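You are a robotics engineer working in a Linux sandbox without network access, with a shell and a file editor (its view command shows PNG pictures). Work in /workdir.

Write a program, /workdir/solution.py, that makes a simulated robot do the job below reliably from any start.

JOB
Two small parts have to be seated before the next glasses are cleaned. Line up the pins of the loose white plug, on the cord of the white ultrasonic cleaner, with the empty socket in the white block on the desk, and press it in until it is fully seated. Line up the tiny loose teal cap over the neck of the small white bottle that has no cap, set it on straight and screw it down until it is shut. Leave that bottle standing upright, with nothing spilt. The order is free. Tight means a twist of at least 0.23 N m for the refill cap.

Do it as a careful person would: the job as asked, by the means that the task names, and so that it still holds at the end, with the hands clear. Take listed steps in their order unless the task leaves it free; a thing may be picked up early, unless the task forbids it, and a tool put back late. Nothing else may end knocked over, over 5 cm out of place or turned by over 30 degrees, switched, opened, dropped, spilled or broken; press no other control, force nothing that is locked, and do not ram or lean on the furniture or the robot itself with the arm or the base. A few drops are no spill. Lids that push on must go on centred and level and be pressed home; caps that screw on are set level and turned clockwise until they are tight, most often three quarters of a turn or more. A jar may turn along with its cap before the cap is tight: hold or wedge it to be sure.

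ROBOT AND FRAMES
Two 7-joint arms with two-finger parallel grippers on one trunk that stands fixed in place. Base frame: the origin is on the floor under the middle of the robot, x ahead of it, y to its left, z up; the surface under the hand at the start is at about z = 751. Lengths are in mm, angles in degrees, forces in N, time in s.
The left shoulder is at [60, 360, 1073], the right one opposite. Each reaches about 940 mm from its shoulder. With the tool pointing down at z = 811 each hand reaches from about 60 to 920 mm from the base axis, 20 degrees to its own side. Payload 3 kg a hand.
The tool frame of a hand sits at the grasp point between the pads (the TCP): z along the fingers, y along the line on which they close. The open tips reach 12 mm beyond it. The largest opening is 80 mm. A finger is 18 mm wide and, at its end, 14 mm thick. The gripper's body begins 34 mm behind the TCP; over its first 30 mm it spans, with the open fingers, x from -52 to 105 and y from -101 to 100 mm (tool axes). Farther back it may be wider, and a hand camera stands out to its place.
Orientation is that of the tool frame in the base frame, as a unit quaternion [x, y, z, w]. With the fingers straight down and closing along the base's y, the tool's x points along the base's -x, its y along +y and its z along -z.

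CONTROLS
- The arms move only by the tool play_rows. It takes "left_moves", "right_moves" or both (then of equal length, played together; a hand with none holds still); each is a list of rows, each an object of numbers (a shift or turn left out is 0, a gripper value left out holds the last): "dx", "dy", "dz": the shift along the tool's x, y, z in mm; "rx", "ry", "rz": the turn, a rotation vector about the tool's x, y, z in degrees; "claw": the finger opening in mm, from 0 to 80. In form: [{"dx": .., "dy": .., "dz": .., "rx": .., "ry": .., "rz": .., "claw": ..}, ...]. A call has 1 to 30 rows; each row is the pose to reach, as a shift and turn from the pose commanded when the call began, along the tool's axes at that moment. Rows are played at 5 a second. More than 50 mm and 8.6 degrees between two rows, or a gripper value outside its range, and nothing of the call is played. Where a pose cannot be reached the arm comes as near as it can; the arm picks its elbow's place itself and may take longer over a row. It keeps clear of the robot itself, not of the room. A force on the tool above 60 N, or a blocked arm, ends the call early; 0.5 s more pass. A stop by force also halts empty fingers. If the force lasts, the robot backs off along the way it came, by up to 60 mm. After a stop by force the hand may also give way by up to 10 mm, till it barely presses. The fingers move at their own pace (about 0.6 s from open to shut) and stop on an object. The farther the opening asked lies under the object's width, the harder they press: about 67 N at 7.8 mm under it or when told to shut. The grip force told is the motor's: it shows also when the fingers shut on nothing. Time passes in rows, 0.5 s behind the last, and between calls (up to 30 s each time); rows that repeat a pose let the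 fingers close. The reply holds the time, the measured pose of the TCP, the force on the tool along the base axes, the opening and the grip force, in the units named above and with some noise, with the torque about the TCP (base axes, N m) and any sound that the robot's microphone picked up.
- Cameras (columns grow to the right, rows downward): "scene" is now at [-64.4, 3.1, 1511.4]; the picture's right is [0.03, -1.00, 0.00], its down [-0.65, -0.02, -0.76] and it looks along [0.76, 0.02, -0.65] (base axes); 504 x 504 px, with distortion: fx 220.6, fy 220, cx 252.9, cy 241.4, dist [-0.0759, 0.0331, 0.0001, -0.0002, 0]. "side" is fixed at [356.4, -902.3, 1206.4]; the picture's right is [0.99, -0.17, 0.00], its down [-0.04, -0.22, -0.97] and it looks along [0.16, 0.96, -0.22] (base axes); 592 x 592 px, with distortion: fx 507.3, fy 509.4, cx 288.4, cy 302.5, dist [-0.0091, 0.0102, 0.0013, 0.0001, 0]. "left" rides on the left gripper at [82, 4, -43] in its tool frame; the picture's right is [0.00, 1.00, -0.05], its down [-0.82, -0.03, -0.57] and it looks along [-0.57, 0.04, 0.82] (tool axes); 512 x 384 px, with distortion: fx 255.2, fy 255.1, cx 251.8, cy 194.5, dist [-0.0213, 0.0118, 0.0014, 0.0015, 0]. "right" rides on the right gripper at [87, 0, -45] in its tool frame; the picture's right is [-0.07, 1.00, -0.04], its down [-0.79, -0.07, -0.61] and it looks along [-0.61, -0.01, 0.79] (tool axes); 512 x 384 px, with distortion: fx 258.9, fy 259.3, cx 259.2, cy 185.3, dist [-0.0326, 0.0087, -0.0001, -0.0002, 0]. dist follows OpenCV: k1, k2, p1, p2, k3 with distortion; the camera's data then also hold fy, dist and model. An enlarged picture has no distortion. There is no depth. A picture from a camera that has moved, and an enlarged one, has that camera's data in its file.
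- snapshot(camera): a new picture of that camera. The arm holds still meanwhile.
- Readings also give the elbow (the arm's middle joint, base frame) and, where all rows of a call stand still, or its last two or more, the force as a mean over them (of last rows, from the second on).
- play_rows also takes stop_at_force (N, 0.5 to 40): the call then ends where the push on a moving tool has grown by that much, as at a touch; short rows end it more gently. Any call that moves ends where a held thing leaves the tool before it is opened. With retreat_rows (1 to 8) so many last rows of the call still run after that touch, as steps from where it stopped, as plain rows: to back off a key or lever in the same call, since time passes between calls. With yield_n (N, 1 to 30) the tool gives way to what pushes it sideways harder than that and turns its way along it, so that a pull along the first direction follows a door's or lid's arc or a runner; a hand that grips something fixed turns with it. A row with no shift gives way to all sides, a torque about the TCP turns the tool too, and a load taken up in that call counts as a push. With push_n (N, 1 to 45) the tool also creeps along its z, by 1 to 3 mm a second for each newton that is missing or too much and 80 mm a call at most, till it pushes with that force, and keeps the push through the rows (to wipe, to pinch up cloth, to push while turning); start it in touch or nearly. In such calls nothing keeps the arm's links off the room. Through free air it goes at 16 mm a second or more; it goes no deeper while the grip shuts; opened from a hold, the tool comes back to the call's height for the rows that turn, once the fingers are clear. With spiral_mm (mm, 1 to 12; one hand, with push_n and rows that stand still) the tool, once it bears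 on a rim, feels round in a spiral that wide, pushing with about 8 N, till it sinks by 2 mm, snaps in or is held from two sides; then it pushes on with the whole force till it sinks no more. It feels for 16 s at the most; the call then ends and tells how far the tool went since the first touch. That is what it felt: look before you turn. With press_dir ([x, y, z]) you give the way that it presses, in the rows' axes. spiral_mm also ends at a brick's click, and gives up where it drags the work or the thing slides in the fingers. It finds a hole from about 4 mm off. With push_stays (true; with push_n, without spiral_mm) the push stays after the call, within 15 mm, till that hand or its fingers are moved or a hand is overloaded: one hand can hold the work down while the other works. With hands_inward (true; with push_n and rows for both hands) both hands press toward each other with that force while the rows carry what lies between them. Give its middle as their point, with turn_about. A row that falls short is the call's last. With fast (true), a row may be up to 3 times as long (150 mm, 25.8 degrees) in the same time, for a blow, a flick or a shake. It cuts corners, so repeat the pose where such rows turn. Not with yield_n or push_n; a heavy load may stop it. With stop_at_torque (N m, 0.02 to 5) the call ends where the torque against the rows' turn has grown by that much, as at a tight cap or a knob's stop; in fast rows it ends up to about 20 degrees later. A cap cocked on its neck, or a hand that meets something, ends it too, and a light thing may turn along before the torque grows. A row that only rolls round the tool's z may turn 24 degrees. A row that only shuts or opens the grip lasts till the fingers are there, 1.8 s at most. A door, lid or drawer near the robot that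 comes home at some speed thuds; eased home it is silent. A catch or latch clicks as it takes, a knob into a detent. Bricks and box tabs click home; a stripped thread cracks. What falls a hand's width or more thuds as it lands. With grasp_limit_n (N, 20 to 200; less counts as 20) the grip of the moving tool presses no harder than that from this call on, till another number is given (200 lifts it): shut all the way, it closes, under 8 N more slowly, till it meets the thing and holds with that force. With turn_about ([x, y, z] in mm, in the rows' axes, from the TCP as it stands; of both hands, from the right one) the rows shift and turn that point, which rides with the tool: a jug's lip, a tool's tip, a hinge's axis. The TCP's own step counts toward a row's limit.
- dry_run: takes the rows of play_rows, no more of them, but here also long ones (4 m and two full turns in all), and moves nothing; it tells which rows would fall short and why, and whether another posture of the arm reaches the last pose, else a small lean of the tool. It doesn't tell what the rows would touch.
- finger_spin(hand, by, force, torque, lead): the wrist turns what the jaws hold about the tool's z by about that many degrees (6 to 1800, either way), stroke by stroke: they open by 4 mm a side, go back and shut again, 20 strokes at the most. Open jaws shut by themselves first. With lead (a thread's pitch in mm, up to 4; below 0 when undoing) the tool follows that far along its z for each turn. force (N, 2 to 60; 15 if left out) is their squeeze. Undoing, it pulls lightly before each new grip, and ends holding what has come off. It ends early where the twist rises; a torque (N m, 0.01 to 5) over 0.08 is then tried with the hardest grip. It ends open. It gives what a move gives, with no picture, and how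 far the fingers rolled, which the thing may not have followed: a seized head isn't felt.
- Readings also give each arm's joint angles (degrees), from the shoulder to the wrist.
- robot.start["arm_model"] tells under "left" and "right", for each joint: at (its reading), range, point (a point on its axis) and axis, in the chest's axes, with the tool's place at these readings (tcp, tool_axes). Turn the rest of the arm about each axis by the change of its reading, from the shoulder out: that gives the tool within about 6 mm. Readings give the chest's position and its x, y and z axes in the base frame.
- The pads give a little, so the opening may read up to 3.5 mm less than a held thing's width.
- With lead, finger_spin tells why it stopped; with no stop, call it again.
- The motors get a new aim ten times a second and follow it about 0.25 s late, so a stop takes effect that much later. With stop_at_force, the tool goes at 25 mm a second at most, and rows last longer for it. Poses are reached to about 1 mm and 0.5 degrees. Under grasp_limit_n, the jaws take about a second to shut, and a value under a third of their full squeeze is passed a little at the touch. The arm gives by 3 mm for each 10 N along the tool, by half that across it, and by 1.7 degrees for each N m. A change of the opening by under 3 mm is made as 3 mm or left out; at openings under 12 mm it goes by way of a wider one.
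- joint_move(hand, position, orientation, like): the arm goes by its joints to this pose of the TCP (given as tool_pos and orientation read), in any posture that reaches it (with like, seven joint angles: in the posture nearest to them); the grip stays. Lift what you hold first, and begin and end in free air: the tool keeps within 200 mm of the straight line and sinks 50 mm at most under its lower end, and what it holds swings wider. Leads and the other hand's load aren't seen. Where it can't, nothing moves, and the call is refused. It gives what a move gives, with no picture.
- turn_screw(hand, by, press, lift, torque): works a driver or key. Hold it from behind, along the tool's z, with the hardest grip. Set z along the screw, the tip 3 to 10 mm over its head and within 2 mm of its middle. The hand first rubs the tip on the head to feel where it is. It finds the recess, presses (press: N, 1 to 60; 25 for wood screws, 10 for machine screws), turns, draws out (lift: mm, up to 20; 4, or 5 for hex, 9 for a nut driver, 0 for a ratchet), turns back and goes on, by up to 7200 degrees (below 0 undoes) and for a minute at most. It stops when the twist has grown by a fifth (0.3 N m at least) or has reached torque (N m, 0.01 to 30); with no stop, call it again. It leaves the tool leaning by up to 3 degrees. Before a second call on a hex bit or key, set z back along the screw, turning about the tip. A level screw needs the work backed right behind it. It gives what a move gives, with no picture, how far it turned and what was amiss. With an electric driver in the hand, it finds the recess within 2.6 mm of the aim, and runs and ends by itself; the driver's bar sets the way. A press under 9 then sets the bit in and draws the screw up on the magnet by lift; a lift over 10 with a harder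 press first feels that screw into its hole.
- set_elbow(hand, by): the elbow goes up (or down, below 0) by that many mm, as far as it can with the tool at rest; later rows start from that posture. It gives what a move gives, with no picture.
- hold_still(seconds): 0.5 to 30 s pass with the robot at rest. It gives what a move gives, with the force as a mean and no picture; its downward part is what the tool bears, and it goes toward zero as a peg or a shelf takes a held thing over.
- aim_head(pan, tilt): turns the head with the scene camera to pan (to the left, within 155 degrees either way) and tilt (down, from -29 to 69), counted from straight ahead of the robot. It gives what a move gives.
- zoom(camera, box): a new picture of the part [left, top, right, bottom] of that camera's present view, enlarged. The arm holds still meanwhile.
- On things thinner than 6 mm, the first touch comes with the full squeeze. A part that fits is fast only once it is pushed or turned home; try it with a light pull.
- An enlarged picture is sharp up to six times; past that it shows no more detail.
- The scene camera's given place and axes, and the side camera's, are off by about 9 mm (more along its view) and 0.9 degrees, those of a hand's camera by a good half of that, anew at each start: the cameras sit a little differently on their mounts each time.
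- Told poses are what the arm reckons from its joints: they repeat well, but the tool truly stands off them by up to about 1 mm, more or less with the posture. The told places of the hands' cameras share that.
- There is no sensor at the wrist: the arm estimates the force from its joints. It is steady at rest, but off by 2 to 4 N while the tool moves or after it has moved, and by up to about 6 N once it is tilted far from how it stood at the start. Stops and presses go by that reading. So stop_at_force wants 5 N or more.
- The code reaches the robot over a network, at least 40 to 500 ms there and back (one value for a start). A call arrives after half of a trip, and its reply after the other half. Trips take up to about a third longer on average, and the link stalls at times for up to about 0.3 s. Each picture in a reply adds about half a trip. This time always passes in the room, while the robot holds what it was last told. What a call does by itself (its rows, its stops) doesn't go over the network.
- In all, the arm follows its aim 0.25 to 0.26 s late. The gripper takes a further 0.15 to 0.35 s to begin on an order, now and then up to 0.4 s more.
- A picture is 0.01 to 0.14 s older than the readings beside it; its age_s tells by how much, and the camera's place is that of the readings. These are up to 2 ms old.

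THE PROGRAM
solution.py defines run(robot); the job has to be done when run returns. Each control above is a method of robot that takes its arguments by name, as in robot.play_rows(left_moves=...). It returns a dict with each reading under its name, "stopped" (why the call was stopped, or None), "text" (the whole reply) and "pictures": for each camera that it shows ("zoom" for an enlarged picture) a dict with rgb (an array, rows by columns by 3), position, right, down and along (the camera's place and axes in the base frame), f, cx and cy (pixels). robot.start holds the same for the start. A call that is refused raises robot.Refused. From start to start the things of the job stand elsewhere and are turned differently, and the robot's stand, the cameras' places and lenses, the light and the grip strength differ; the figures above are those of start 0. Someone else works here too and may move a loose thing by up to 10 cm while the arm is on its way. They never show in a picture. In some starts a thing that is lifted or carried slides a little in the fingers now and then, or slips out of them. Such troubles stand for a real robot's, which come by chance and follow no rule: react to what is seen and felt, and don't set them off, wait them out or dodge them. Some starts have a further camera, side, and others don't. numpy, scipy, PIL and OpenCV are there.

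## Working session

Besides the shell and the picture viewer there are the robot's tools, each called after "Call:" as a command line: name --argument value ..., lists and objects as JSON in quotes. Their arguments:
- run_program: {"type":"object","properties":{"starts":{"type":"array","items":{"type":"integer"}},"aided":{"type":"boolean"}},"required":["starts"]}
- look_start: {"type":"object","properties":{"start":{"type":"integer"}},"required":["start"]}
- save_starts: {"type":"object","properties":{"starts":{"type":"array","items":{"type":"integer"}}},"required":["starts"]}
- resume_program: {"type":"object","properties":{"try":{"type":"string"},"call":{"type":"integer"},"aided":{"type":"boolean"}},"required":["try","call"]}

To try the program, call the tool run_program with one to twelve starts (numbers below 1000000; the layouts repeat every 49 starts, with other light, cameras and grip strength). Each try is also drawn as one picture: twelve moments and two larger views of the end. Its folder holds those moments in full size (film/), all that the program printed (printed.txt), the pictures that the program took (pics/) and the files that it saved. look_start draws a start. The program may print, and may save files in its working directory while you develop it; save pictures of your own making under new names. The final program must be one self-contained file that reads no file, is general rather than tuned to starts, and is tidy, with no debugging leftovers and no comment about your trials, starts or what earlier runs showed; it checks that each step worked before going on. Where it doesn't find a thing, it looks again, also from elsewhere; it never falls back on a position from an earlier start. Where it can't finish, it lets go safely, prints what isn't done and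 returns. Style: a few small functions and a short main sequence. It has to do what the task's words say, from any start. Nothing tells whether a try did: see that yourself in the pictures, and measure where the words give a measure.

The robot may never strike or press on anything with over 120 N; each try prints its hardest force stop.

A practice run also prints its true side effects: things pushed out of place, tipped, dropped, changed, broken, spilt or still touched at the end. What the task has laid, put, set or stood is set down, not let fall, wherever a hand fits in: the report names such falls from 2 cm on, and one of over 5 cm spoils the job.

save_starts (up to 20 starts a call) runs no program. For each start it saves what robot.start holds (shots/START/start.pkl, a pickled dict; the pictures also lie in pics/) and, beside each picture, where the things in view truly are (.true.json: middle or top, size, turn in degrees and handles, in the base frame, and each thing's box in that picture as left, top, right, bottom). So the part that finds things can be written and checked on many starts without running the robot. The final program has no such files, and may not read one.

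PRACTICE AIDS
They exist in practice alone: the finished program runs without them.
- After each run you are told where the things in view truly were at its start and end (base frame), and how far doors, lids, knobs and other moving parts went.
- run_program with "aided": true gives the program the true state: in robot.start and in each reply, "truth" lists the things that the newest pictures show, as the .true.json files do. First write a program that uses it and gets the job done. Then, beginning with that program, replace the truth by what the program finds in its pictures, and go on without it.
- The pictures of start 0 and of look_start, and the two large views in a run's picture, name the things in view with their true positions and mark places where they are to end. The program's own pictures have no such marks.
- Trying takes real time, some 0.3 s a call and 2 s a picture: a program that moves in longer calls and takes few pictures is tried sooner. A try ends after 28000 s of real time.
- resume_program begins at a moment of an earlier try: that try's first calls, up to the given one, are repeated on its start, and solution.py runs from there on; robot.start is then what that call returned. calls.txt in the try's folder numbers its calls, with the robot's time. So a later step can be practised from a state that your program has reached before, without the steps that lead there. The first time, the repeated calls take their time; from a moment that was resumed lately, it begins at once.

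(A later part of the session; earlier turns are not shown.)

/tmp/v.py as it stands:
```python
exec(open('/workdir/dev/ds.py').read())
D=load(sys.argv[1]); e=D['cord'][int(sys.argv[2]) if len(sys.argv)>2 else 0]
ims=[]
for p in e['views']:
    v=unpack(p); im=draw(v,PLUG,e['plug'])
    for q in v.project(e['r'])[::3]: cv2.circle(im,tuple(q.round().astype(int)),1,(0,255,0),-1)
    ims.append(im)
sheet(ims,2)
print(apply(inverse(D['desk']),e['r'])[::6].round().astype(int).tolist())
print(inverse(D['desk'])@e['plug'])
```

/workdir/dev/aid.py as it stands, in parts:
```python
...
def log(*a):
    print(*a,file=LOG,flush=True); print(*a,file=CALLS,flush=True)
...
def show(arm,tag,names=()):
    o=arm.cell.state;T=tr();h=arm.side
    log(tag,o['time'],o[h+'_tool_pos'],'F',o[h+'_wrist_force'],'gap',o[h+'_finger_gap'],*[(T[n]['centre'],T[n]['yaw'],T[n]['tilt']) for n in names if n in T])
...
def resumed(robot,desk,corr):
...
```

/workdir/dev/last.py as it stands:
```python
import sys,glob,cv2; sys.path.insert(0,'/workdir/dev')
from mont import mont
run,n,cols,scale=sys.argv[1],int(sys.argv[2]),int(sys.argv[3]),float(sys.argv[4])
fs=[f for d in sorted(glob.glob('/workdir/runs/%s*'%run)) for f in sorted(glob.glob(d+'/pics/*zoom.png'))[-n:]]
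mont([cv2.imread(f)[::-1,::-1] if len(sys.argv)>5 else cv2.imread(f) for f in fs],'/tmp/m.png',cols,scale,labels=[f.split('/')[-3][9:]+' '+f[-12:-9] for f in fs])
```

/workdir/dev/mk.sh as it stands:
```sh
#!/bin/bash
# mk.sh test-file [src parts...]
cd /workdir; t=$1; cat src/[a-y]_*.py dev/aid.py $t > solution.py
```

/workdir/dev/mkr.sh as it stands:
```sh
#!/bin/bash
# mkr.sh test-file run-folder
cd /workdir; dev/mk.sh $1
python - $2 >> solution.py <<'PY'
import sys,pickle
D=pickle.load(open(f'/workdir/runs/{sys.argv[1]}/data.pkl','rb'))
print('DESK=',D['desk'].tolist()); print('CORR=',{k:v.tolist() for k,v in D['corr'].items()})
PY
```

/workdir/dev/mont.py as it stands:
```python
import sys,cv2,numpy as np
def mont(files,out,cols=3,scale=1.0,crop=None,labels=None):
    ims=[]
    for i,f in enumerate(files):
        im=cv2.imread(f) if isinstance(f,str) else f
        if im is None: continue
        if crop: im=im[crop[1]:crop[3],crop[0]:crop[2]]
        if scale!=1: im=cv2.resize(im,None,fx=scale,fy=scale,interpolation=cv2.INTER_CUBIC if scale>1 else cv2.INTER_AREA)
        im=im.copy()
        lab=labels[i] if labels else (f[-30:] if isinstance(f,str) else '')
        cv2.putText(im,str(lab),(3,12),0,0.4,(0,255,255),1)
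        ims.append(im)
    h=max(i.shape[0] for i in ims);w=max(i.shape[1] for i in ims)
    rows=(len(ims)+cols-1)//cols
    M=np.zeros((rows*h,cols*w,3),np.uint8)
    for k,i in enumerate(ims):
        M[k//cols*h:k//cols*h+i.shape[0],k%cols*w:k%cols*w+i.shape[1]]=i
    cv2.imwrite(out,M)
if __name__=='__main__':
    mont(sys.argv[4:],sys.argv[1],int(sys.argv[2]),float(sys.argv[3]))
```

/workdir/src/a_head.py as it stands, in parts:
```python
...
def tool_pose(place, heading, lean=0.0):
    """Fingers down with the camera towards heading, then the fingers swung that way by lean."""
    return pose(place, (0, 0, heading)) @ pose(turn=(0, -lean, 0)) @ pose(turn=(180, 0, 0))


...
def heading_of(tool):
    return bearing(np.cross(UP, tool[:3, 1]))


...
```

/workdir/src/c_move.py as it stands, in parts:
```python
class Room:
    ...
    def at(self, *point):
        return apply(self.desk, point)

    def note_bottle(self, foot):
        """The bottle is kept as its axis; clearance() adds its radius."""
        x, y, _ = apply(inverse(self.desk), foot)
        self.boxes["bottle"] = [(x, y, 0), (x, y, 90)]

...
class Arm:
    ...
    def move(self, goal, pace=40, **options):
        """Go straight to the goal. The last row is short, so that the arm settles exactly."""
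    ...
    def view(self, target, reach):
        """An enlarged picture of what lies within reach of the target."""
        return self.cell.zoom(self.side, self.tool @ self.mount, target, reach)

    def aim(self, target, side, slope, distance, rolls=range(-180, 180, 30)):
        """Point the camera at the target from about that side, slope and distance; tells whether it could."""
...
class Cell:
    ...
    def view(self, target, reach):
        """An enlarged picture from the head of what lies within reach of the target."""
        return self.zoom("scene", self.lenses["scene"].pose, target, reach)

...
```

Call:
run_program --starts '[0,1,33,32,37,13,28,20]' --aided true

```text
start 0: the program ran to its end; ended at 1031 s after 837 calls; force stops 0; side effects: none; picture: runs/037_start0/film.png
truly, at the start (base frame, mm): ultrasonic cleaner plug middle [597.0, -12.0, 773.0], turned -139.0 degrees; socket middle [845.0, -198.0, 831.0], turned -86.0 degrees; refill bottle middle [306.0, 183.0, 803.0], turned 168.0 degrees; cleaner lid middle [633.0, 183.0, 845.0], turned to -0.0 degrees (shut 0.0, open 98.0); keyboard middle [834.0, 110.0, 1041.0], turned -95.0 degrees; cleaner start button middle [576.0, 119.0, 835.0], slid to -0.0 (shut 0.0, open 2.0); refill cap middle [555.0, 468.0, 852.0], turned -111.0 degrees; ultrasonic cleaner middle [622.0, 183.0, 794.0], turned -86.0 degrees; ultrasonic cleaner cord middle [656.0, 1.0, 804.0]; refill cap middle [455.0, -96.0, 759.0], turned -89.0 degrees
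truly, at the end (base frame, mm): ultrasonic cleaner plug middle [627.0, -110.0, 773.0], turned 20.0 degrees; socket middle [845.0, -198.0, 831.0], turned -86.0 degrees; refill bottle middle [306.0, 183.0, 803.0], turned 168.0 degrees; refill cap middle [555.0, 468.0, 852.0], turned -111.0 degrees; measuring jug middle [382.0, 492.0, 824.0], turned -65.0 degrees; empty refill bottle middle [555.0, 468.0, 805.0], turned -111.0 degrees
truly, parts that move: cleaner lid turns from 0 (shut) to 98 (open) degrees: -0 at the start, -0 to -0 on the way, -0 at the end; cleaner start button slides from 0 (shut) to 2 (open) mm: -0 at the start, -0 to -0 on the way, -0 at the end; reading glasses left temple turns from 84 (shut) to 0 (open) degrees: 0 at the start, 0 to 0 on the way, 0 at the end; desk lamp switch slides from 0 (shut) to 2 (open) mm: -0 at the start, -0 to -0 on the way, -0 at the end; reading glasses right temple turns from 88 (shut) to 0 (open) degrees: 0 at the start, 0 to 0 on the way, 0 at the end; monitor screen turns from 0 (shut) to 15 (open) degrees: -0 at the start, -0 to -0 on the way, -0 at the end; top pedestal drawer slides from 0 (shut) to 455 (open) mm: 0 at the start, 0 to 0 on the way, 0 at the end; computer power button slides from 0 (shut) to 2 (open) mm: -0 at the start, -0 to -0 on the way, -0 at the end
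plug_in, try 1: the fingers missed what they should take
plug_in, try 2: the plug is no longer where it was seen
plug_in, try 3: the plug was not found
plug_in, try 4: the plug was not found

start 1: the program ran to its end; ended at 452 s after 242 calls; force stops 0; side effects: none; picture: runs/037_start1/film.png
truly, at the start (base frame, mm): ultrasonic cleaner plug middle [860.0, -31.0, 765.0], turned 84.0 degrees; socket middle [861.0, -240.0, 824.0], turned -88.0 degrees; refill bottle middle [355.0, 170.0, 796.0], turned 70.0 degrees; refill cap middle [465.0, -137.0, 752.0], turned -48.0 degrees; cleaner lid middle [662.0, 148.0, 838.0], turned to -0.0 degrees (shut 0.0, open 98.0); keyboard middle [891.0, 73.0, 1033.0], turned -102.0 degrees; cleaner start button middle [603.0, 86.0, 828.0], slid to -0.0 (shut 0.0, open 2.0); refill cap middle [577.0, 440.0, 845.0], turned -120.0 degrees; ultrasonic cleaner middle [651.0, 148.0, 787.0], turned -88.0 degrees; empty refill bottle middle [577.0, 440.0, 798.0], turned -120.0 degrees; monitor screen middle [947.0, 479.0, 1252.0], turned to -0.0 degrees (shut 0.0, open 15.0)
truly, at the end (base frame, mm): ultrasonic cleaner plug middle [847.0, -241.0, 824.0], turned -90.0 degrees; socket middle [861.0, -240.0, 824.0], turned -88.0 degrees; refill bottle middle [355.0, 170.0, 796.0], turned 70.0 degrees; measuring jug middle [434.0, 526.0, 817.0], turned -88.0 degrees; refill cap middle [577.0, 440.0, 845.0], turned -120.0 degrees; empty refill bottle middle [577.0, 440.0, 798.0], turned -120.0 degrees
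truly, parts that move: cleaner lid turns from 0 (shut) to 98 (open) degrees: -0 at the start, -0 to -0 on the way, -0 at the end; cleaner start button slides from 0 (shut) to 2 (open) mm: -0 at the start, -0 to -0 on the way, -0 at the end; monitor screen turns from 0 (shut) to 15 (open) degrees: -0 at the start, -0 to -0 on the way, -0 at the end; reading glasses left temple turns from 84 (shut) to 0 (open) degrees: 0 at the start, 0 to 0 on the way, 0 at the end; reading glasses right temple turns from 88 (shut) to 0 (open) degrees: 0 at the start, 0 to 0 on the way, 0 at the end; computer power button slides from 0 (shut) to 2 (open) mm: -0 at the start, -0 to -0 on the way, -0 at the end; top pedestal drawer slides from 0 (shut) to 455 (open) mm: 0 at the start, 0 to 0 on the way, 0 at the end
plug_in, try 1: the fingers missed what they should take

start 33: the program ran to its end; ended at 677 s after 415 calls; force stops 0; side effects: none; picture: runs/037_start33/film.png
truly, at the start (base frame, mm): ultrasonic cleaner plug middle [861.0, 45.0, 763.0], turned -115.0 degrees; socket middle [830.0, -145.0, 820.0], turned -90.0 degrees; refill bottle middle [387.0, 273.0, 792.0], turned 150.0 degrees; cleaner lid middle [647.0, 251.0, 833.0], turned to -0.0 degrees (shut 0.0, open 98.0); cleaner start button middle [585.0, 192.0, 824.0], slid to -0.0 (shut 0.0, open 2.0); keyboard middle [825.0, 180.0, 1029.0], turned -88.0 degrees; ultrasonic cleaner middle [636.0, 251.0, 783.0], turned -90.0 degrees; refill cap middle [591.0, 545.0, 841.0], turned -145.0 degrees; ultrasonic cleaner cord middle [724.0, 69.0, 802.0]; empty refill bottle middle [591.0, 545.0, 794.0], turned -145.0 degrees; reading glasses middle [777.0, 151.0, 763.0], turned -87.0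 degrees; lens brush middle [726.0, 482.0, 748.0], turned -11.0 degrees; computer mouse middle [1016.0, 20.0, 1036.0], turned -126.0 degrees
truly, at the end (base frame, mm): ultrasonic cleaner plug middle [817.0, -145.0, 820.0], turned -90.0 degrees; socket middle [830.0, -145.0, 820.0], turned -90.0 degrees; refill bottle middle [387.0, 273.0, 792.0], turned 150.0 degrees; refill cap middle [591.0, 545.0, 841.0], turned -145.0 degrees; measuring jug middle [429.0, 675.0, 813.0], turned -97.0 degrees
truly, parts that move: cleaner lid turns from 0 (shut) to 98 (open) degrees: -0 at the start, -0 to -0 on the way, -0 at the end; cleaner start button slides from 0 (shut) to 2 (open) mm: -0 at the start, -0 to -0 on the way, -0 at the end; reading glasses left temple turns from 84 (shut) to 0 (open) degrees: 0 at the start, 0 to 0 on the way, 0 at the end; desk lamp switch slides from 0 (shut) to 2 (open) mm: -0 at the start, -0 to -0 on the way, -0 at the end; reading glasses right temple turns from 88 (shut) to 0 (open) degrees: 0 at the start, 0 to 0 on the way, 0 at the end; computer power button slides from 0 (shut) to 2 (open) mm: -0 at the start, -0 to -0 on the way, -0 at the end; top pedestal drawer slides from 0 (shut) to 455 (open) mm: 0 at the start, 0 to 0 on the way, 0 at the end

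start 32: the program ran to its end; ended at 360 s after 268 calls; force stops 0; side effects: none; picture: runs/037_start32/film.png
truly, at the start (base frame, mm): ultrasonic cleaner plug middle [708.0, -14.0, 774.0], turned -153.0 degrees; socket middle [951.0, -277.0, 837.0], turned -96.0 degrees; refill bottle middle [553.0, 68.0, 809.0], turned -103.0 degrees; cleaner start button middle [736.0, 80.0, 841.0], slid to -0.0 (shut 0.0, open 2.0); cleaner lid middle [803.0, 134.0, 850.0], turned to -0.0 degrees (shut 0.0, open 98.0); keyboard middle [979.0, 37.0, 1046.0], turned -91.0 degrees; ultrasonic cleaner middle [792.0, 135.0, 799.0], turned -96.0 degrees; refill cap middle [590.0, -137.0, 764.0], turned -72.0 degrees; ultrasonic cleaner cord middle [766.0, -30.0, 824.0]; refill cap middle [777.0, 437.0, 858.0], turned -81.0 degrees; lens brush middle [850.0, 306.0, 764.0], turned -40.0 degrees
truly, at the end (base frame, mm): ultrasonic cleaner plug middle [697.0, 16.0, 775.0], turned -159.0 degrees; socket middle [951.0, -277.0, 837.0], turned -96.0 degrees; refill bottle middle [553.0, 68.0, 809.0], turned -103.0 degrees; measuring jug middle [619.0, 561.0, 829.0], turned -139.0 degrees
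truly, parts that move: cleaner start button slides from 0 (shut) to 2 (open) mm: -0 at the start, -0 to -0 on the way, -0 at the end; cleaner lid turns from 0 (shut) to 98 (open) degrees: -0 at the start, -0 to -0 on the way, -0 at the end; reading glasses left temple turns from 84 (shut) to 0 (open) degrees: 0 at the start, 0 to 0 on the way, 0 at the end; desk lamp switch slides from 0 (shut) to 2 (open) mm: -0 at the start, -0 to -0 on the way, -0 at the end; top pedestal drawer slides from 0 (shut) to 455 (open) mm: 0 at the start, 0 to 0 on the way, 0 at the end; reading glasses right temple turns from 88 (shut) to 0 (open) degrees: 0 at the start, 0 to 0 on the way, 0 at the end
plug_in, try 1: the fingers missed what they should take
plug_in, try 2: the fingers missed what they should take
plug_in, try 3: the fingers missed what they should take
plug_in, try 4: the fingers missed what they should take

start 37: the program ran to its end; ended at 1101 s after 863 calls; force stops 0; side effects: bath tipped; bath cord is still touched; picture: runs/037_start37/film.png
truly, at the start (base frame, mm): ultrasonic cleaner plug middle [580.0, 35.0, 760.0], turned -104.0 degrees; socket middle [825.0, -130.0, 819.0], turned -86.0 degrees; refill bottle middle [426.0, 176.0, 791.0], turned 172.0 degrees; keyboard middle [797.0, 194.0, 1027.0], turned -84.0 degrees; cleaner lid middle [614.0, 252.0, 832.0], turned to -0.0 degrees (shut 0.0, open 98.0); cleaner start button middle [556.0, 188.0, 823.0], slid to -0.0 (shut 0.0, open 2.0); ultrasonic cleaner middle [603.0, 251.0, 781.0], turned -86.0 degrees; refill cap middle [535.0, 534.0, 840.0], turned -61.0 degrees; refill cap middle [424.0, -40.0, 746.0], turned -30.0 degrees; ultrasonic cleaner cord middle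 [589.0, 60.0, 778.0]; empty refill bottle middle [535.0, 534.0, 792.0], turned -61.0 degrees; reading glasses middle [755.0, 162.0, 762.0], turned -78.0 degrees; lens brush middle [627.0, 499.0, 746.0], turned -66.0 degrees
truly, at the end (base frame, mm): ultrasonic cleaner plug middle [422.0, 425.0, 1145.0], turned -3.0 degrees; socket middle [825.0, -130.0, 819.0], turned -86.0 degrees; refill bottle middle [387.0, 198.0, 791.0], turned -136.0 degrees; ultrasonic cleaner cord middle [429.0, 444.0, 1064.0]; cleaner start button middle [574.0, 409.0, 910.0], slid to -0.0 (shut 0.0, open 2.0); refill cap middle [535.0, 534.0, 840.0], turned -61.0 degrees; cleaner lid middle [558.0, 332.0, 876.0], turned to -0.0 degrees (shut 0.0, open 98.0); ultrasonic cleaner middle [544.0, 366.0, 839.0], turned 129.0 degrees; measuring jug middle [337.0, 615.0, 811.0], turned -77.0 degrees; empty refill bottle middle [535.0, 534.0, 792.0], turned -61.0 degrees
truly, parts that move: cleaner lid turns from 0 (shut) to 98 (open) degrees: -0 at the start, -0 to -0 on the way, -0 at the end; cleaner start button slides from 0 (shut) to 2 (open) mm: -0 at the start, -0 to -0 on the way, -0 at the end; reading glasses left temple turns from 84 (shut) to 0 (open) degrees: 0 at the start, 0 to 0 on the way, 0 at the end; reading glasses right temple turns from 88 (shut) to 0 (open) degrees: 0 at the start, 0 to 0 on the way, 0 at the end; monitor screen turns from 0 (shut) to 15 (open) degrees: -0 at the start, -0 to -0 on the way, -0 at the end; desk lamp switch slides from 0 (shut) to 2 (open) mm: -0 at the start, -0 to -0 on the way, -0 at the end; top pedestal drawer slides from 0 (shut) to 455 (open) mm: 0 at the start, 0 to 0 on the way, 0 at the end; computer power button slides from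 0 (shut) to 2 (open) mm: -0 at the start, -0 to -0 on the way, -0 at the end
plug_in, try 1: the plug was not found
plug_in, try 2: the plug was not found
plug_in, try 3: the plug was not found
plug_in, try 4: the plug was not found

start 13: the program ran to its end; ended at 354 s after 255 calls; force stops 0; side effects: none; picture: runs/037_start13/film.png
truly, at the start (base frame, mm): ultrasonic cleaner plug middle [746.0, -56.0, 762.0], turned -43.0 degrees; socket middle [909.0, -231.0, 821.0], turned -93.0 degrees; refill bottle middle [535.0, 182.0, 793.0], turned -49.0 degrees; refill cap middle [527.0, -88.0, 748.0], turned -54.0 degrees; cleaner start button middle [679.0, 116.0, 825.0], slid to -0.0 (shut 0.0, open 2.0); cleaner lid middle [743.0, 173.0, 834.0], turned to -0.0 degrees (shut 0.0, open 98.0); refill cap middle [680.0, 480.0, 842.0], turned -110.0 degrees; ultrasonic cleaner middle [732.0, 174.0, 784.0], turned -93.0 degrees; empty refill bottle middle [680.0, 480.0, 795.0], turned -110.0 degrees; ultrasonic cleaner cord middle [749.0, -59.0, 771.0]; measuring jug middle [547.0, 569.0, 814.0], turned -93.0 degrees; lens brush middle [749.0, 375.0, 749.0], turned -54.0 degrees
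truly, at the end (base frame, mm): ultrasonic cleaner plug middle [896.0, -230.0, 821.0], turned -93.0 degrees; socket middle [909.0, -231.0, 821.0], turned -93.0 degrees; refill bottle middle [535.0, 182.0, 793.0], turned -49.0 degrees; measuring jug middle [547.0, 569.0, 814.0], turned -93.0 degrees
truly, parts that move: cleaner start button slides from 0 (shut) to 2 (open) mm: -0 at the start, -0 to -0 on the way, -0 at the end; cleaner lid turns from 0 (shut) to 98 (open) degrees: -0 at the start, -0 to -0 on the way, -0 at the end; reading glasses left temple turns from 84 (shut) to 0 (open) degrees: 0 at the start, 0 to 0 on the way, 0 at the end; reading glasses right temple turns from 88 (shut) to 0 (open) degrees: 0 at the start, 0 to 0 on the way, 0 at the end; top pedestal drawer slides from 0 (shut) to 455 (open) mm: 0 at the start, 0 to 0 on the way, 0 at the end; computer power button slides from 0 (shut) to 2 (open) mm: -0 at the start, -0 to -0 on the way, -0 at the end
plug_in, try 1: what the hand carried slipped out or got caught
plug_in, try 2: what the hand carried slipped out or got caught

start 28: the program ran to its end; ended at 1040 s after 635 calls; force stops 0; side effects: none; picture: runs/037_start28/film.png
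truly, at the start (base frame, mm): ultrasonic cleaner plug middle [786.0, 75.0, 760.0], turned -25.0 degrees; socket middle [921.0, -96.0, 819.0], turned -87.0 degrees; refill bottle middle [417.0, -42.0, 791.0], turned 52.0 degrees; keyboard middle [912.0, 216.0, 1028.0], turned -92.0 degrees; cleaner start button middle [659.0, 227.0, 823.0], slid to -0.0 (shut 0.0, open 2.0); cleaner lid middle [717.0, 290.0, 832.0], turned to -0.0 degrees (shut 0.0, open 98.0); monitor power button middle [993.0, 408.0, 1114.0], slid to -0.0 (shut 0.0, open 2.0); ultrasonic cleaner middle [706.0, 289.0, 781.0], turned -87.0 degrees
truly, at the end (base frame, mm): ultrasonic cleaner plug middle [676.0, -10.0, 761.0], turned 130.0 degrees; socket middle [921.0, -96.0, 819.0], turned -87.0 degrees; refill bottle middle [417.0, -42.0, 791.0], turned 52.0 degrees; refill cap middle [631.0, 584.0, 840.0], turned -100.0 degrees
truly, parts that move: cleaner start button slides from 0 (shut) to 2 (open) mm: -0 at the start, -0 to -0 on the way, -0 at the end; cleaner lid turns from 0 (shut) to 98 (open) degrees: -0 at the start, -0 to -0 on the way, -0 at the end; monitor power button slides from 0 (shut) to 2 (open) mm: -0 at the start, -0 to -0 on the way, -0 at the end; reading glasses left temple turns from 84 (shut) to 0 (open) degrees: 0 at the start, 0 to 0 on the way, 0 at the end; desk lamp switch slides from 0 (shut) to 2 (open) mm: -0 at the start, -0 to -0 on the way, -0 at the end; reading glasses right temple turns from 88 (shut) to 0 (open) degrees: 0 at the start, 0 to 0 on the way, 0 at the end; top pedestal drawer slides from 0 (shut) to 455 (open) mm: 0 at the start, 0 to 0 on the way, 0 at the end; computer power button slides from 0 (shut) to 2 (open) mm: -0 at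 the start, -0 to -0 on the way, -0 at the end
plug_in, try 1: what the hand carried slipped out or got caught
plug_in, try 2: the fingers missed what they should take
plug_in, try 3: the fingers missed what they should take
plug_in, try 4: the fingers missed what they should take

start 20: the program ran to its end; ended at 213 s after 136 calls; force stops 0; side effects: none; picture: runs/037_start20/film.png
truly, at the start (base frame, mm): ultrasonic cleaner plug middle [671.0, -83.0, 771.0], turned 159.0 degrees; socket middle [900.0, -235.0, 828.0], turned -94.0 degrees; refill bottle middle [485.0, 1.0, 800.0], turned -146.0 degrees; cleaner start button middle [675.0, 115.0, 832.0], slid to -0.0 (shut 0.0, open 2.0); cleaner lid middle [740.0, 171.0, 842.0], turned to -0.0 degrees (shut 0.0, open 98.0); keyboard middle [927.0, 90.0, 1038.0], turned -87.0 degrees; ultrasonic cleaner middle [729.0, 172.0, 791.0], turned -94.0 degrees; ultrasonic cleaner cord middle [737.0, -43.0, 786.0]; refill cap middle [527.0, -82.0, 756.0], turned -47.0 degrees
truly, at the end (base frame, mm): ultrasonic cleaner plug middle [886.0, -234.0, 828.0], turned -94.0 degrees; socket middle [900.0, -235.0, 828.0], turned -94.0 degrees; refill bottle middle [485.0, 1.0, 800.0], turned -146.0 degrees; measuring jug middle [550.0, 570.0, 821.0], turned -94.0 degrees
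truly, parts that move: cleaner start button slides from 0 (shut) to 2 (open) mm: -0 at the start, -0 to -0 on the way, -0 at the end; cleaner lid turns from 0 (shut) to 98 (open) degrees: -0 at the start, -0 to -0 on the way, -0 at the end; reading glasses left temple turns from 84 (shut) to 0 (open) degrees: 0 at the start, 0 to 0 on the way, 0 at the end; desk lamp switch slides from 0 (shut) to 2 (open) mm: -0 at the start, -0 to -0 on the way, -0 at the end; reading glasses right temple turns from 88 (shut) to 0 (open) degrees: 0 at the start, 0 to 0 on the way, 0 at the end; top pedestal drawer slides from 0 (shut) to 455 (open) mm: 0 at the start, 0 to 0 on the way, 0 at the end
```

```bash
cd /workdir && cat > dev/s2.sh <<'E'
#!/bin/bash
for r in "$@"; do echo "== $r"; grep -v "survey\|measure\|find_bottle\|socket_is_empty\|trace_cord\|^  near\|^  after\|FAILED\|press with\|plan_plugging  *$\|plan_plugging  *(" /workdir/runs/$r/log.txt | uniq | sed 's/  */ /g; s/cleaner \[.*//; s/F \[.*Tz.*\] \[/[/' | cut -c1-${W:-150}; done
E
chmod +x dev/s2.sh; dev/s2.sh 037_start0 | head -24; dev/s2.sh 037_start32 | head -14;  dev/s2.sh 037_start37 | head -10; dev/s2.sh 037_start28
```

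```text
== 037_start0
#78 fit_plug Fit(0.99 [599.4 -14.8 782.7] z[ 0.25 -0.12 0.96] h39) 4 
#83 unwinding -304.78 off -1 score 76 
#83 plan_shifting Plan(-1.28 left [ 61. 43. -17. 91. -26. 61. 97.] [ 587.4 -105.7 878.7] z[-0. -0. -1.] h-16) 
 confirm plug 0.91 [-0.57 0.12 0.15] [-2.32 5.12 1.1 ]
 confirm plug 0.9 [-0.36 0.64 -0.43] [-2.62 10.03 1.58]
#109 shift_plug 
#134 fit_plug Fit(0.65 [576.2 -33.9 770.8] z[-0.63 0.69 0.35] h-92) 4 
#151 fit_plug Fit(0.35 [429.1 -49.8 795.2] z[0.89 0.09 0.45] h-77) 4 
#170 fit_plug Fit(0.42 [ 550.8 -285.1 782.9] z[-0.96 -0.08 -0.27] h-61) 4 
#196 fit_plug Fit(0.41 [ 442.3 -255.7 787.1] z[0.95 0.32 0.05] h-158) 4 
#213 fit_plug Fit(0.28 [ 552.8 -257.2 799.1] z[ 0.82 -0.41 0.39] h-162) 4 
#230 fit_plug Fit(0.29 [ 437.6 -159.9 796.4] z[-0.98 0.15 0.15] h160) 4 
#257 fit_plug Fit(0.40 [ 475.6 -285.6 783.9] z[-0.97 0. -0.26] h-150) 4 
#273 fit_plug Fit(1.11 [572.1 -34.9 772.8] z[-1. 0.03 -0. ] h43) 4 
#278 unwinding 410.77 off 161 score 80 
#278 plan_shifting Plan(-5.54 left [ 33. 29. 13. 124. -112. 39. -37.] [ 601.8 -118.6 856.6] z[ 0.42 0.08 -0.91] h-169) (6s)
 confirm plug 0.92 [-0.05 0.12 0.02] [-0.24 -0.27 -0.63]
 confirm plug 0.82 [-0.01 1.54 -0.29] [ 2.03 -0.62 -7.08]
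#306 shift_plug 
#330 fit_plug Fit(1.09 [600.2 -57.5 779.2] z[-0.63 -0.5 0.6 ] h25) 4 
#335 unwinding -291.52 off 40 score 92 
#335 plan_shifting Plan(-3.57 right [ -45. 52. 60. 127. -142. 14. -69.] [ 633. -112.7 880.9] z[ 0. 0. -1.] h164) 
 confirm plug 0.92 [ 0.21 0.13 -0.32] [-0.73 2.52 -0.95]
== 037_start32
#79 fit_plug Fit(1.20 [711. -20.5 781.1] z[ 0.32 -0.62 0.71] h26) 4 
#84 unwinding -301.89 off -37 score 67 
#84 plan_shifting Plan(-7.89 right [ 5. 43. 12. 100. 75. 42. 51.] [ 769.5 -172.6 858.4] z[-0.07 -0.42 -0.91] h81) 
 confirm plug 0.93 [ 0.21 -0.6 1. ] [-1.83 -1.24 0.16]
 confirm plug 0.93 [ 0.4 -0.41 1.38] [-5.96 0.18 0.39]
TROUBLE plug_in the fingers missed what they should take
#133 fit_plug Fit(1.09 [703.2 -15.6 781.1] z[ 0.35 -0.6 0.72] h32) 4 
#138 unwinding -307.47 off -20 score 62 
#138 plan_shifting Plan(-9.78 right [10. 43. 6. 99. 76. 48. 48.] [ 712.7 -111.8 858.4] z[-0.04 -0.42 -0.91] h85) 
 confirm plug 0.93 [ 0.79 -1.05 0.98] [-0.53 -1.48 -1.44]
 confirm plug 0.92 [ 0.45 -0.51 1.84] [-4.03 1.79 -0.66]
TROUBLE plug_in the fingers missed what they should take
#186 fit_plug Fit(1.14 [697.6 7.5 781.5] z[ 0.27 -0.65 0.71] h22) 4 
== 037_start37
#86 fit_plug Fit(0.45 [422.8 173.9 753.5] z[-0.78 -0.5 0.39] h-100) 4 
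#104 fit_plug Fit(1.18 [574.8 35.5 767.9] z[-0.45 0.14 0.88] h76) 4 
#109 unwinding 377.71 off -37 score 54 
#109 plan_shifting Plan(-3.21 left [ 44. 30. -13. 112. 12. 41. -186.] [566.8 -36.4 849. ] z[-0. -0. -1.] h-76) (8s)
 confirm plug 0.83 [ 0.04 -0.48 0.37] [ 0.63 2.57 -1.53]
 confirm plug 0.79 [-0.61 -0.17 -0.44] [-0.58 2.32 0.32]
#136 shift_plug 
#160 fit_plug Fit(0.40 [401.4 -24. 773.3] z[ 0.51 -0.49 0.71] h-136) 4 
#178 fit_plug Fit(0.24 [ 535.7 -210.5 754. ] z[-0.84 0.03 -0.54] h-6) 4 
== 037_start28
#88 fit_plug Fit(1.12 [783.7 71.8 768.5] z[-0.16 -0.41 0.9 ] h155) 4 
#94 unwinding 297.57 off 26 score 52 
#94 plan_shifting Plan(-1.73 left [ 35. 43. -12. 98. -58. 19. -131.] [684.1 26.6 859.2] z[-0.26 -0.34 -0.91] h-127) (5s)
 confirm plug 0.98 [-0.18 -1.22 1.61] [ 0.41 1.34 -0.07]
 confirm plug 0.97 [ 0.19 -1.09 0.59] [-0.54 -2.36 -0.18]
#121 shift_plug 
#145 fit_plug Fit(1.22 [649.5 0.6 766.4] z[-0.66 0.51 0.56] h-48) 4 
#150 unwinding 140.98 off 101 score 75 
#150 plan_shifting Plan(0.12 right [ 16. 33. 14. 111. 3. 24. 72.] [609.9 18.4 834.8] z[ 0.73 -0.23 -0.64] h-17) 
 confirm plug 0.96 [-0.15 -0.02 -0.25] [-0.09 -0.97 -0.28]
 confirm plug 0.97 [-0.13 -0.18 -0.24] [-0.83 0.76 -0.26]
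TROUBLE plug_in what the hand carried slipped out or got caught
#201 fit_plug Fit(1.17 [669.5 -18.7 766. ] z[ 0.41 -0.74 0.54] h-54) 4 
#206 unwinding 146.77 off 10 score 70 
#206 plan_shifting Plan(-0.32 right [ 7. 42. 15. 95. 27. 46. 51.] [710.3 -6.3 868.1] z[-0. -0. -1.] h-17) 
 confirm plug 0.95 [-0.27 0.14 -0.59] [-0.57 -1.12 0.83]
 confirm plug 0.93 [ 0.1 0.13 -0.72] [-0.5 -0.22 1.12]
#232 shift_plug 
#258 fit_plug Fit(1.20 [731.2 -32.9 767.9] z[ 0.67 -0.18 0.72] h23) 4 
#264 unwinding 70.20 off 44 score 85 
#264 plan_plugging Plan(-0.79 right [-10. 67. 28. 69. 40. 65. 58.] [892.7 -97.4 822.7] z[ 0.83 0.04 -0.56] h-177) 
#264 unwinding 70.20 off 44 score 85 
#264 plan_shifting Plan(-0.05 right [15. 49. 7. 79. 17. 51. 86.] [713.4 -78.9 844.3] z[ 0.19 0.38 -0.91] h-116) (6s)
 confirm plug 0.93 [-0.05 -0.42 -1.1 ] [0.35 0.62 0.41]
 confirm plug 0.94 [ 0.21 -0.41 -0.99] [ 0.58 0.61 -0.38]
TROUBLE plug_in the fingers missed what they should take
#314 fit_plug Fit(1.21 [731. -33.3 768.1] z[ 0.68 -0.19 0.71] h22) 4 
#320 unwinding 71.02 off 92 score 72 
#320 plan_shifting Plan(-0.58 right [15. 57. 9. 63. 8. 66. 66.] [728.7 -82.2 845. ] z[-0.02 0.42 -0.91] h-88) 
 confirm plug 0.94 [ 0.13 -0.46 -1.52] [0.18 1.19 0.56]
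 confirm plug 0.94 [-0.02 -0.33 -0.96] [0.56 1.29 0.1 ]
#349 shift_plug 
#373 fit_plug Fit(1.10 [ 681.9 -103.3 766.7] z[0.66 0.35 0.66] h51) 4 
#378 unwinding 41.60 off 132 score 54 
#378 plan_shifting Plan(-0.30 right [12. 45. 10. 84. -0. 60. 38.] [712.4 -37.9 845. ] z[-0.03 0.42 -0.91] h-86) 
 confirm plug 0.9 [ 0.37 -0.15 -1.69] [ 1.05 0.59 -1.25]
 confirm plug 0.89 [ 0.65 -0.53 -1.6 ] [ 1.38 0.84 -1.7 ]
TROUBLE plug_in the fingers missed what they should take
#428 fit_plug Fit(1.16 [ 682.8 -104.7 766.8] z[0.63 0.41 0.66] h54) 4 
#433 unwinding 38.36 off 152 score 52 
#433 plan_shifting Plan(-0.58 right [ -0. 41. 16. 96. 22. 50. -54.] [685.4 -22.7 858.5] z[-0.27 0.32 -0.91] h-50) 
 confirm plug 0.95 [-0.12 -0.38 -0.63] [-0.69 -1.01 1.9 ]
 confirm plug 0.72 [1.14 1.81 0.07] [1.48 4.97 0.93]
#460 shift_plug 
#487 fit_plug Fit(1.24 [635.7 -17.7 770. ] z[-0.19 0.27 0.94] h37) 4 
#492 unwinding -304.22 off -50 score 77 
#492 plan_shifting Plan(1.57 right [ 55. 44. -33. 94. 41. 57. -123.] [710.3 -6.3 849.1] z[ 0. -0. -1.] h73) (5s)
 confirm plug 0.94 [ 0.5 -0.17 -0.25] [-0.46 1.1 -0.21]
 confirm plug 0.95 [ 0.45 -0.05 -0.28] [-0.9 1.03 -0.19]
#520 shift_plug 
#545 fit_plug Fit(1.18 [663. -9.2 761.6] z[-0.16 -0.93 0.34] h-100) 4 
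#550 unwinding 192.35 off 11 score 62 
#550 plan_shifting Plan(-1.57 right [ 23. 41. 8. 92. -7. 48. -46.] [607.6 -4. 835.1] z[ 0.76 0.07 -0.64] h5) 
 confirm plug 0.97 [ 0.45 0.01 -0.08] [-0.42 -1.9 -0.17]
 confirm plug 0.96 [-0.03 -0.61 0.37] [ 0.83 3.92 -1.08]
#578 shift_plug 
#602 fit_plug Fit(0.99 [678.1 -11.7 766.5] z[-0.26 0.01 0.97] h-76) 4 
#607 unwinding -190.81 off 131 score 45 
#607 plan_plugging Plan(2.08 right [ 15. 37. 18. 116. -140. 37. -37.] [893.3 -97.3 823.4] z[ 0.74 0.04 -0.67] h-177) 
 confirm plug 0.69 [ 1.36 0.98 -2.76] [ 2.38 2.99 -1.35]
 confirm plug 0.65 [ 1.92 0.26 -4.29] [-4.63 12.57 -1.4 ]
TROUBLE plug_in the fingers missed what they should take
CLEANER moved [-13. -25. 0.]
END 1036.8
```

```bash
cd /workdir && awk '/#122 /,/#141 /' runs/037_start37/long.txt | cut -c1-190; grep -h -B1 "FAILED the fingers" runs/037_start{0,1,28,32}/long.txt | head -0; for s in 0 1 28 32; do grep -B3 "FAILED the fingers" runs/037_start$s/long.txt | grep -o "gap [0-9.]* [0-9.]*" | tr '\n' ';'; echo; done; ls runs/037_start37/pics | sed -n 40,60p
```

```text
   #122 play_ l 176.8 [574.6, 35.3, 775.3] F [0.3, 0.2, 0.4] Tz 0.1 -0.03 gap 60.0 0.0 [  39.   38.   -7.  111.   11.   34. -185.] {'stop_at_force': 12} 
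   #123 play_ l 178.4 [574.0, 35.1, 774.0] F [1.3, -0.7, -0.5] Tz 0.05 -0.03 gap 60.0 0.0 [  39.   38.   -7.  112.   11.   32. -186.]  
   #124 play_ l 179.6 [574.9, 34.8, 774.6] F [-1.2, 0.2, 0.1] Tz 0.02 -0.03 gap 60.0 0.0 [  39.   38.   -7.  111.   10.   34. -186.]  
   #125 play_ l 180.9 [574.2, 35.7, 775.1] F [-0.5, -0.8, -0.8] Tz -0.08 -0.08 gap 60.0 0.0 [  39.   38.   -7.  111.   10.   33. -185.]  
   #126 play_ l 182.1 [574.4, 35.5, 775.0] F [-0.7, -2.0, -0.9] Tz -0.11 -0.09 gap 60.0 0.0 [  39.   38.   -7.  111.   10.   33. -185.]  
   #127 play_ l 183.9 [574.4, 35.4, 774.9] F [-0.9, -1.2, -0.9] Tz -0.09 -0.09 gap 36.1 36.3 [  39.   38.   -7.  111.   10.   33. -185.]  
   #128 play_ l 185.1 [574.5, 36.0, 794.4] F [-1.1, 0.5, -2.8] Tz -0.04 0.03 gap 36.1 36.0 [  40.   36.   -8.  112.   11.   34. -186.]  
   #129 play_ l 187.4 [566.5, -36.9, 823.1] F [0.0, 1.4, -4.3] Tz 0.13 -0.03 gap 36.1 36.0 [  46.   36.   -8.  105.    7.   39. -176.]  
   #130 play_ l 191.0 [567.6, -36.1, 824.2] F [-0.8, 1.4, -2.9] Tz -0.02 -0.11 gap 36.1 36.0 [ 64.  40. -28. 105.  27.  42. -85.]  
   #131 play_ l 194.7 [566.8, -36.7, 823.4] F [-0.3, 1.0, -3.7] Tz -0.14 0.03 gap 36.3 35.6 [ 78.  48. -45. 103.  44.  48.  11.]  
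   #132 play_ l 198.3 [567.4, -35.5, 823.6] F [2.4, 3.7, -3.6] Tz -0.16 0.12 gap 36.4 36.5 [ 88.  58. -58. 101.  58.  58. 109.]  
   #133 play_ l 199.6 [565.9, -37.3, 799.6] F [0.4, -1.2, -3.4] Tz 0.12 0.08 gap 36.3 35.7 [ 86.  60. -56. 101.  60.  55. 108.]  
   #134 play_ l 201.7 [567.3, -37.4, 774.7] F [0.9, -2.1, 2.6] Tz 0.12 0.1 gap 36.3 36.4 [ 85.  62. -54.  99.  62.  54. 108.] {'stop_at_force': 7} 
   #135 play_ l 202.9 [567.3, -35.9, 773.8] F [0.2, -0.2, -0.2] Tz 0.14 0.1 gap 60.3 0.0 [ 85.  62. -54. 100.  63.  54. 107.]  
   #136 play_ l 204.8 [566.7, -35.8, 848.2] F [-0.2, -1.0, -3.0] Tz -0.07 0.16 gap 60.3 0.0 [ 89.  56. -60. 102.  58.  58. 109.]  
#136 shift_plug   
   #137 joint l 206.7 [511.6, 2.6, 900.7] F [-0.8, 0.7, -2.6] Tz -0.06 0.07 gap 60.4 0.4 [ 88.  37. -55. 110.  34.  64.  86.]  
   #138 joint l 208.2 [510.0, 100.3, 932.0] F [-0.5, 0.4, -2.0] Tz 0.02 -0.07 gap 60.4 0.2 [ 66.  22. -43. 116.  26.  72.  58.]  
   #139 joint l 209.7 [506.6, 204.2, 989.9] F [-0.4, 0.1, -3.5] Tz 0.11 0.03 gap 60.4 1.0 [ 46.   6. -34. 123.  23.  76.  31.]  
   #140 joint l 211.0 [485.7, 296.1, 1047.7] F [-2.5, 0.0, -5.8] Tz 0.04 0.04 gap 60.3 0.1 [ 33.  -9. -31. 130.  15.  77.  11.]  
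   #141 joint l 212.5 [444.9, 398.4, 1118.3] F [-1.8, 0.4, -4.1] Tz 0.11 0.06 gap 60.3 0.2 [ 11. -26. -20. 135.   5.  78.  -7.]  
gap 0.0 51.2;gap 60.1 0.0;gap 60.1 0.1;
gap 0.0 6.7;gap 36.0 0.1;gap 36.0 0.2;
gap 43.2 23.6;gap 60.0 0.1;gap 60.0 0.2;gap 27.6 24.1;gap 59.6 0.1;gap 59.6 0.1;gap 46.4 23.7;gap 59.6 0.0;gap 59.6 0.1;
gap 42.6 66.8;gap 59.6 0.0;gap 59.6 0.1;gap 0.0 49.5;gap 60.5 0.1;gap 60.5 0.0;gap 50.0 66.7;gap 60.1 0.0;gap 60.1 0.0;gap 49.8 66.0;gap 59.9 0.0;gap 59.9 0.1;
077_zoom.png
078_zoom.json
078_zoom.png
079_zoom.json
079_zoom.png
080_zoom.json
080_zoom.png
081_zoom.json
081_zoom.png
088_zoom.json
088_zoom.png
089_zoom.json
089_zoom.png
093_zoom.json
093_zoom.png
094_zoom.json
094_zoom.png
097_zoom.json
097_zoom.png
099_zoom.json
099_zoom.png
```

```bash
cd /workdir && cat > dev/t4.py <<'E'
def run(robot):
    cell=resumed(robot,DESK,CORR); room=cell.room; arm=cell.left
    room.note_bottle(np.array([426,176,740.]))
    cell.right.aim(room.at(-230,130,70),265,15,330,(180,150,210,0))
    N=['ultrasonic cleaner']
    def shot(tag):
        cell.right.view(room.at(-230,130,70),130); show(arm,tag,N)
    G=arm.tool
    def go(yaw,p):
        arm.move(tool_pose(room.at(*p),heading_of(G)+yaw),15); shot('%d %s'%(yaw,p))
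    shot('start')
    for y in (0,50,100,150,200,250,300): go(y,(-240,110,85))
E
dev/mkr.sh dev/t4.py 037_start37; sed -n 126,128p runs/037_start37/calls.txt | cut -c1-120; python /tmp/v.py 037_start37
```

```text
126 182.1 s play_rows
127 183.9 s play_rows
128 185.1 s play_rows
[[-252, 189, 18], [-265, 194, 11], [-282, 198, 8], [-294, 202, 17], [-293, 205, 35], [-285, 206, 52], [-274, 202, 67], [-260, 193, 76], [-244, 183, 80], [-228, 173, 79], [-210, 169, 74], [-193, 168, 65], [-176, 171, 55], [-161, 180, 47], [-151, 192, 36], [-146, 207, 26], [-144, 225, 21], [-143, 244, 18], [-147, 263, 14], [-156, 280, 14]]
[[  -0.32    0.84   -0.44 -227.45]
 [  -0.95   -0.27    0.17  181.27]
 [   0.03    0.47    0.88   29.26]
 [   0.      0.      0.      1.  ]]
```

Call:
resume_program --try "037_start37" --call 127 --aided true

```text
start 37: the program ran to its end; ended at 208 s after 22 calls; force stops 0; side effects: bath plug is still touched; bath cord is still touched; picture: runs/038_start37/film.png
truly, at the start (base frame, mm): ultrasonic cleaner plug middle [580.0, 35.0, 760.0], turned -104.0 degrees; socket middle [825.0, -130.0, 819.0], turned -86.0 degrees; refill bottle middle [426.0, 176.0, 791.0], turned 172.0 degrees; keyboard middle [797.0, 194.0, 1027.0], turned -84.0 degrees; cleaner lid middle [614.0, 252.0, 832.0], turned to -0.0 degrees (shut 0.0, open 98.0); cleaner start button middle [556.0, 188.0, 823.0], slid to -0.0 (shut 0.0, open 2.0); ultrasonic cleaner middle [603.0, 251.0, 781.0], turned -86.0 degrees; refill cap middle [535.0, 534.0, 840.0], turned -61.0 degrees; refill cap middle [424.0, -40.0, 746.0], turned -30.0 degrees; ultrasonic cleaner cord middle [589.0, 60.0, 778.0]; empty refill bottle middle [535.0, 534.0, 792.0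], turned -61.0 degrees; reading glasses middle [755.0, 162.0, 762.0], turned -78.0 degrees; lens brush middle [627.0, 499.0, 746.0], turned -66.0 degrees
truly, at the end (base frame, mm): ultrasonic cleaner plug middle [567.0, -38.0, 808.0], turned 179.0 degrees; socket middle [825.0, -130.0, 819.0], turned -86.0 degrees; refill bottle middle [426.0, 176.0, 791.0], turned 172.0 degrees; ultrasonic cleaner cord middle [571.0, 6.0, 802.0]; refill cap middle [424.0, -40.0, 746.0], turned -30.0 degrees; cleaner start button middle [531.0, 169.0, 823.0], slid to -0.0 (shut 0.0, open 2.0); cleaner lid middle [605.0, 212.0, 832.0], turned to -0.0 degrees (shut 0.0, open 98.0); ultrasonic cleaner middle [595.0, 214.0, 781.0], turned -104.0 degrees; reading glasses middle [755.0, 162.0, 762.0], turned -78.0 degrees; reading glasses left temple middle [852.0, 118.0, 761.0], turned to 0.0 degrees (shut 84.0, open 0.0); top pedestal drawer middle [507.0, -156.0, 494.0], slid to 0.0 (shut 0.0, open 455.0); reading glasses right temple middle [826.0, 241.0, 761.0], turned to 0.0 degrees (shut 88.0, open 0.0); keyboard middle [797.0, 194.0, 1027.0], turned -84.0 degrees
truly, parts that move: cleaner lid turns from 0 (shut) to 98 (open) degrees: -0 at the start, -0 to -0 on the way, -0 at the end; cleaner start button slides from 0 (shut) to 2 (open) mm: -0 at the start, -0 to -0 on the way, -0 at the end; reading glasses left temple turns from 84 (shut) to 0 (open) degrees: 0 at the start, 0 to 0 on the way, 0 at the end; reading glasses right temple turns from 88 (shut) to 0 (open) degrees: 0 at the start, 0 to 0 on the way, 0 at the end; monitor screen turns from 0 (shut) to 15 (open) degrees: -0 at the start, -0 to -0 on the way, -0 at the end; desk lamp switch slides from 0 (shut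) to 2 (open) mm: -0 at the start, -0 to -0 on the way, -0 at the end; top pedestal drawer slides from 0 (shut) to 455 (open) mm: 0 at the start, 0 to 0 on the way, 0 at the end
```

```bash
cd /workdir && cp /tmp/m.png /tmp/m1.png; python dev/last.py 038 8 4 0.7 flip; python -c "
import cv2,numpy as np
a=cv2.imread('/tmp/m1.png');b=cv2.imread('/tmp/m.png');a=np.hstack([a[:384],a[384:]]);a=cv2.resize(a,(b.shape[1],269),interpolation=cv2.INTER_AREA);cv2.imwrite('/tmp/m.png',np.clip(np.vstack([a,b])*1.4,0,255))"
```

```text
[ WARN:0@0.085] global loadsave.cpp:1063 imwrite_ Unsupported depth image for selected encoder is fallbacked to CV_8U.
```

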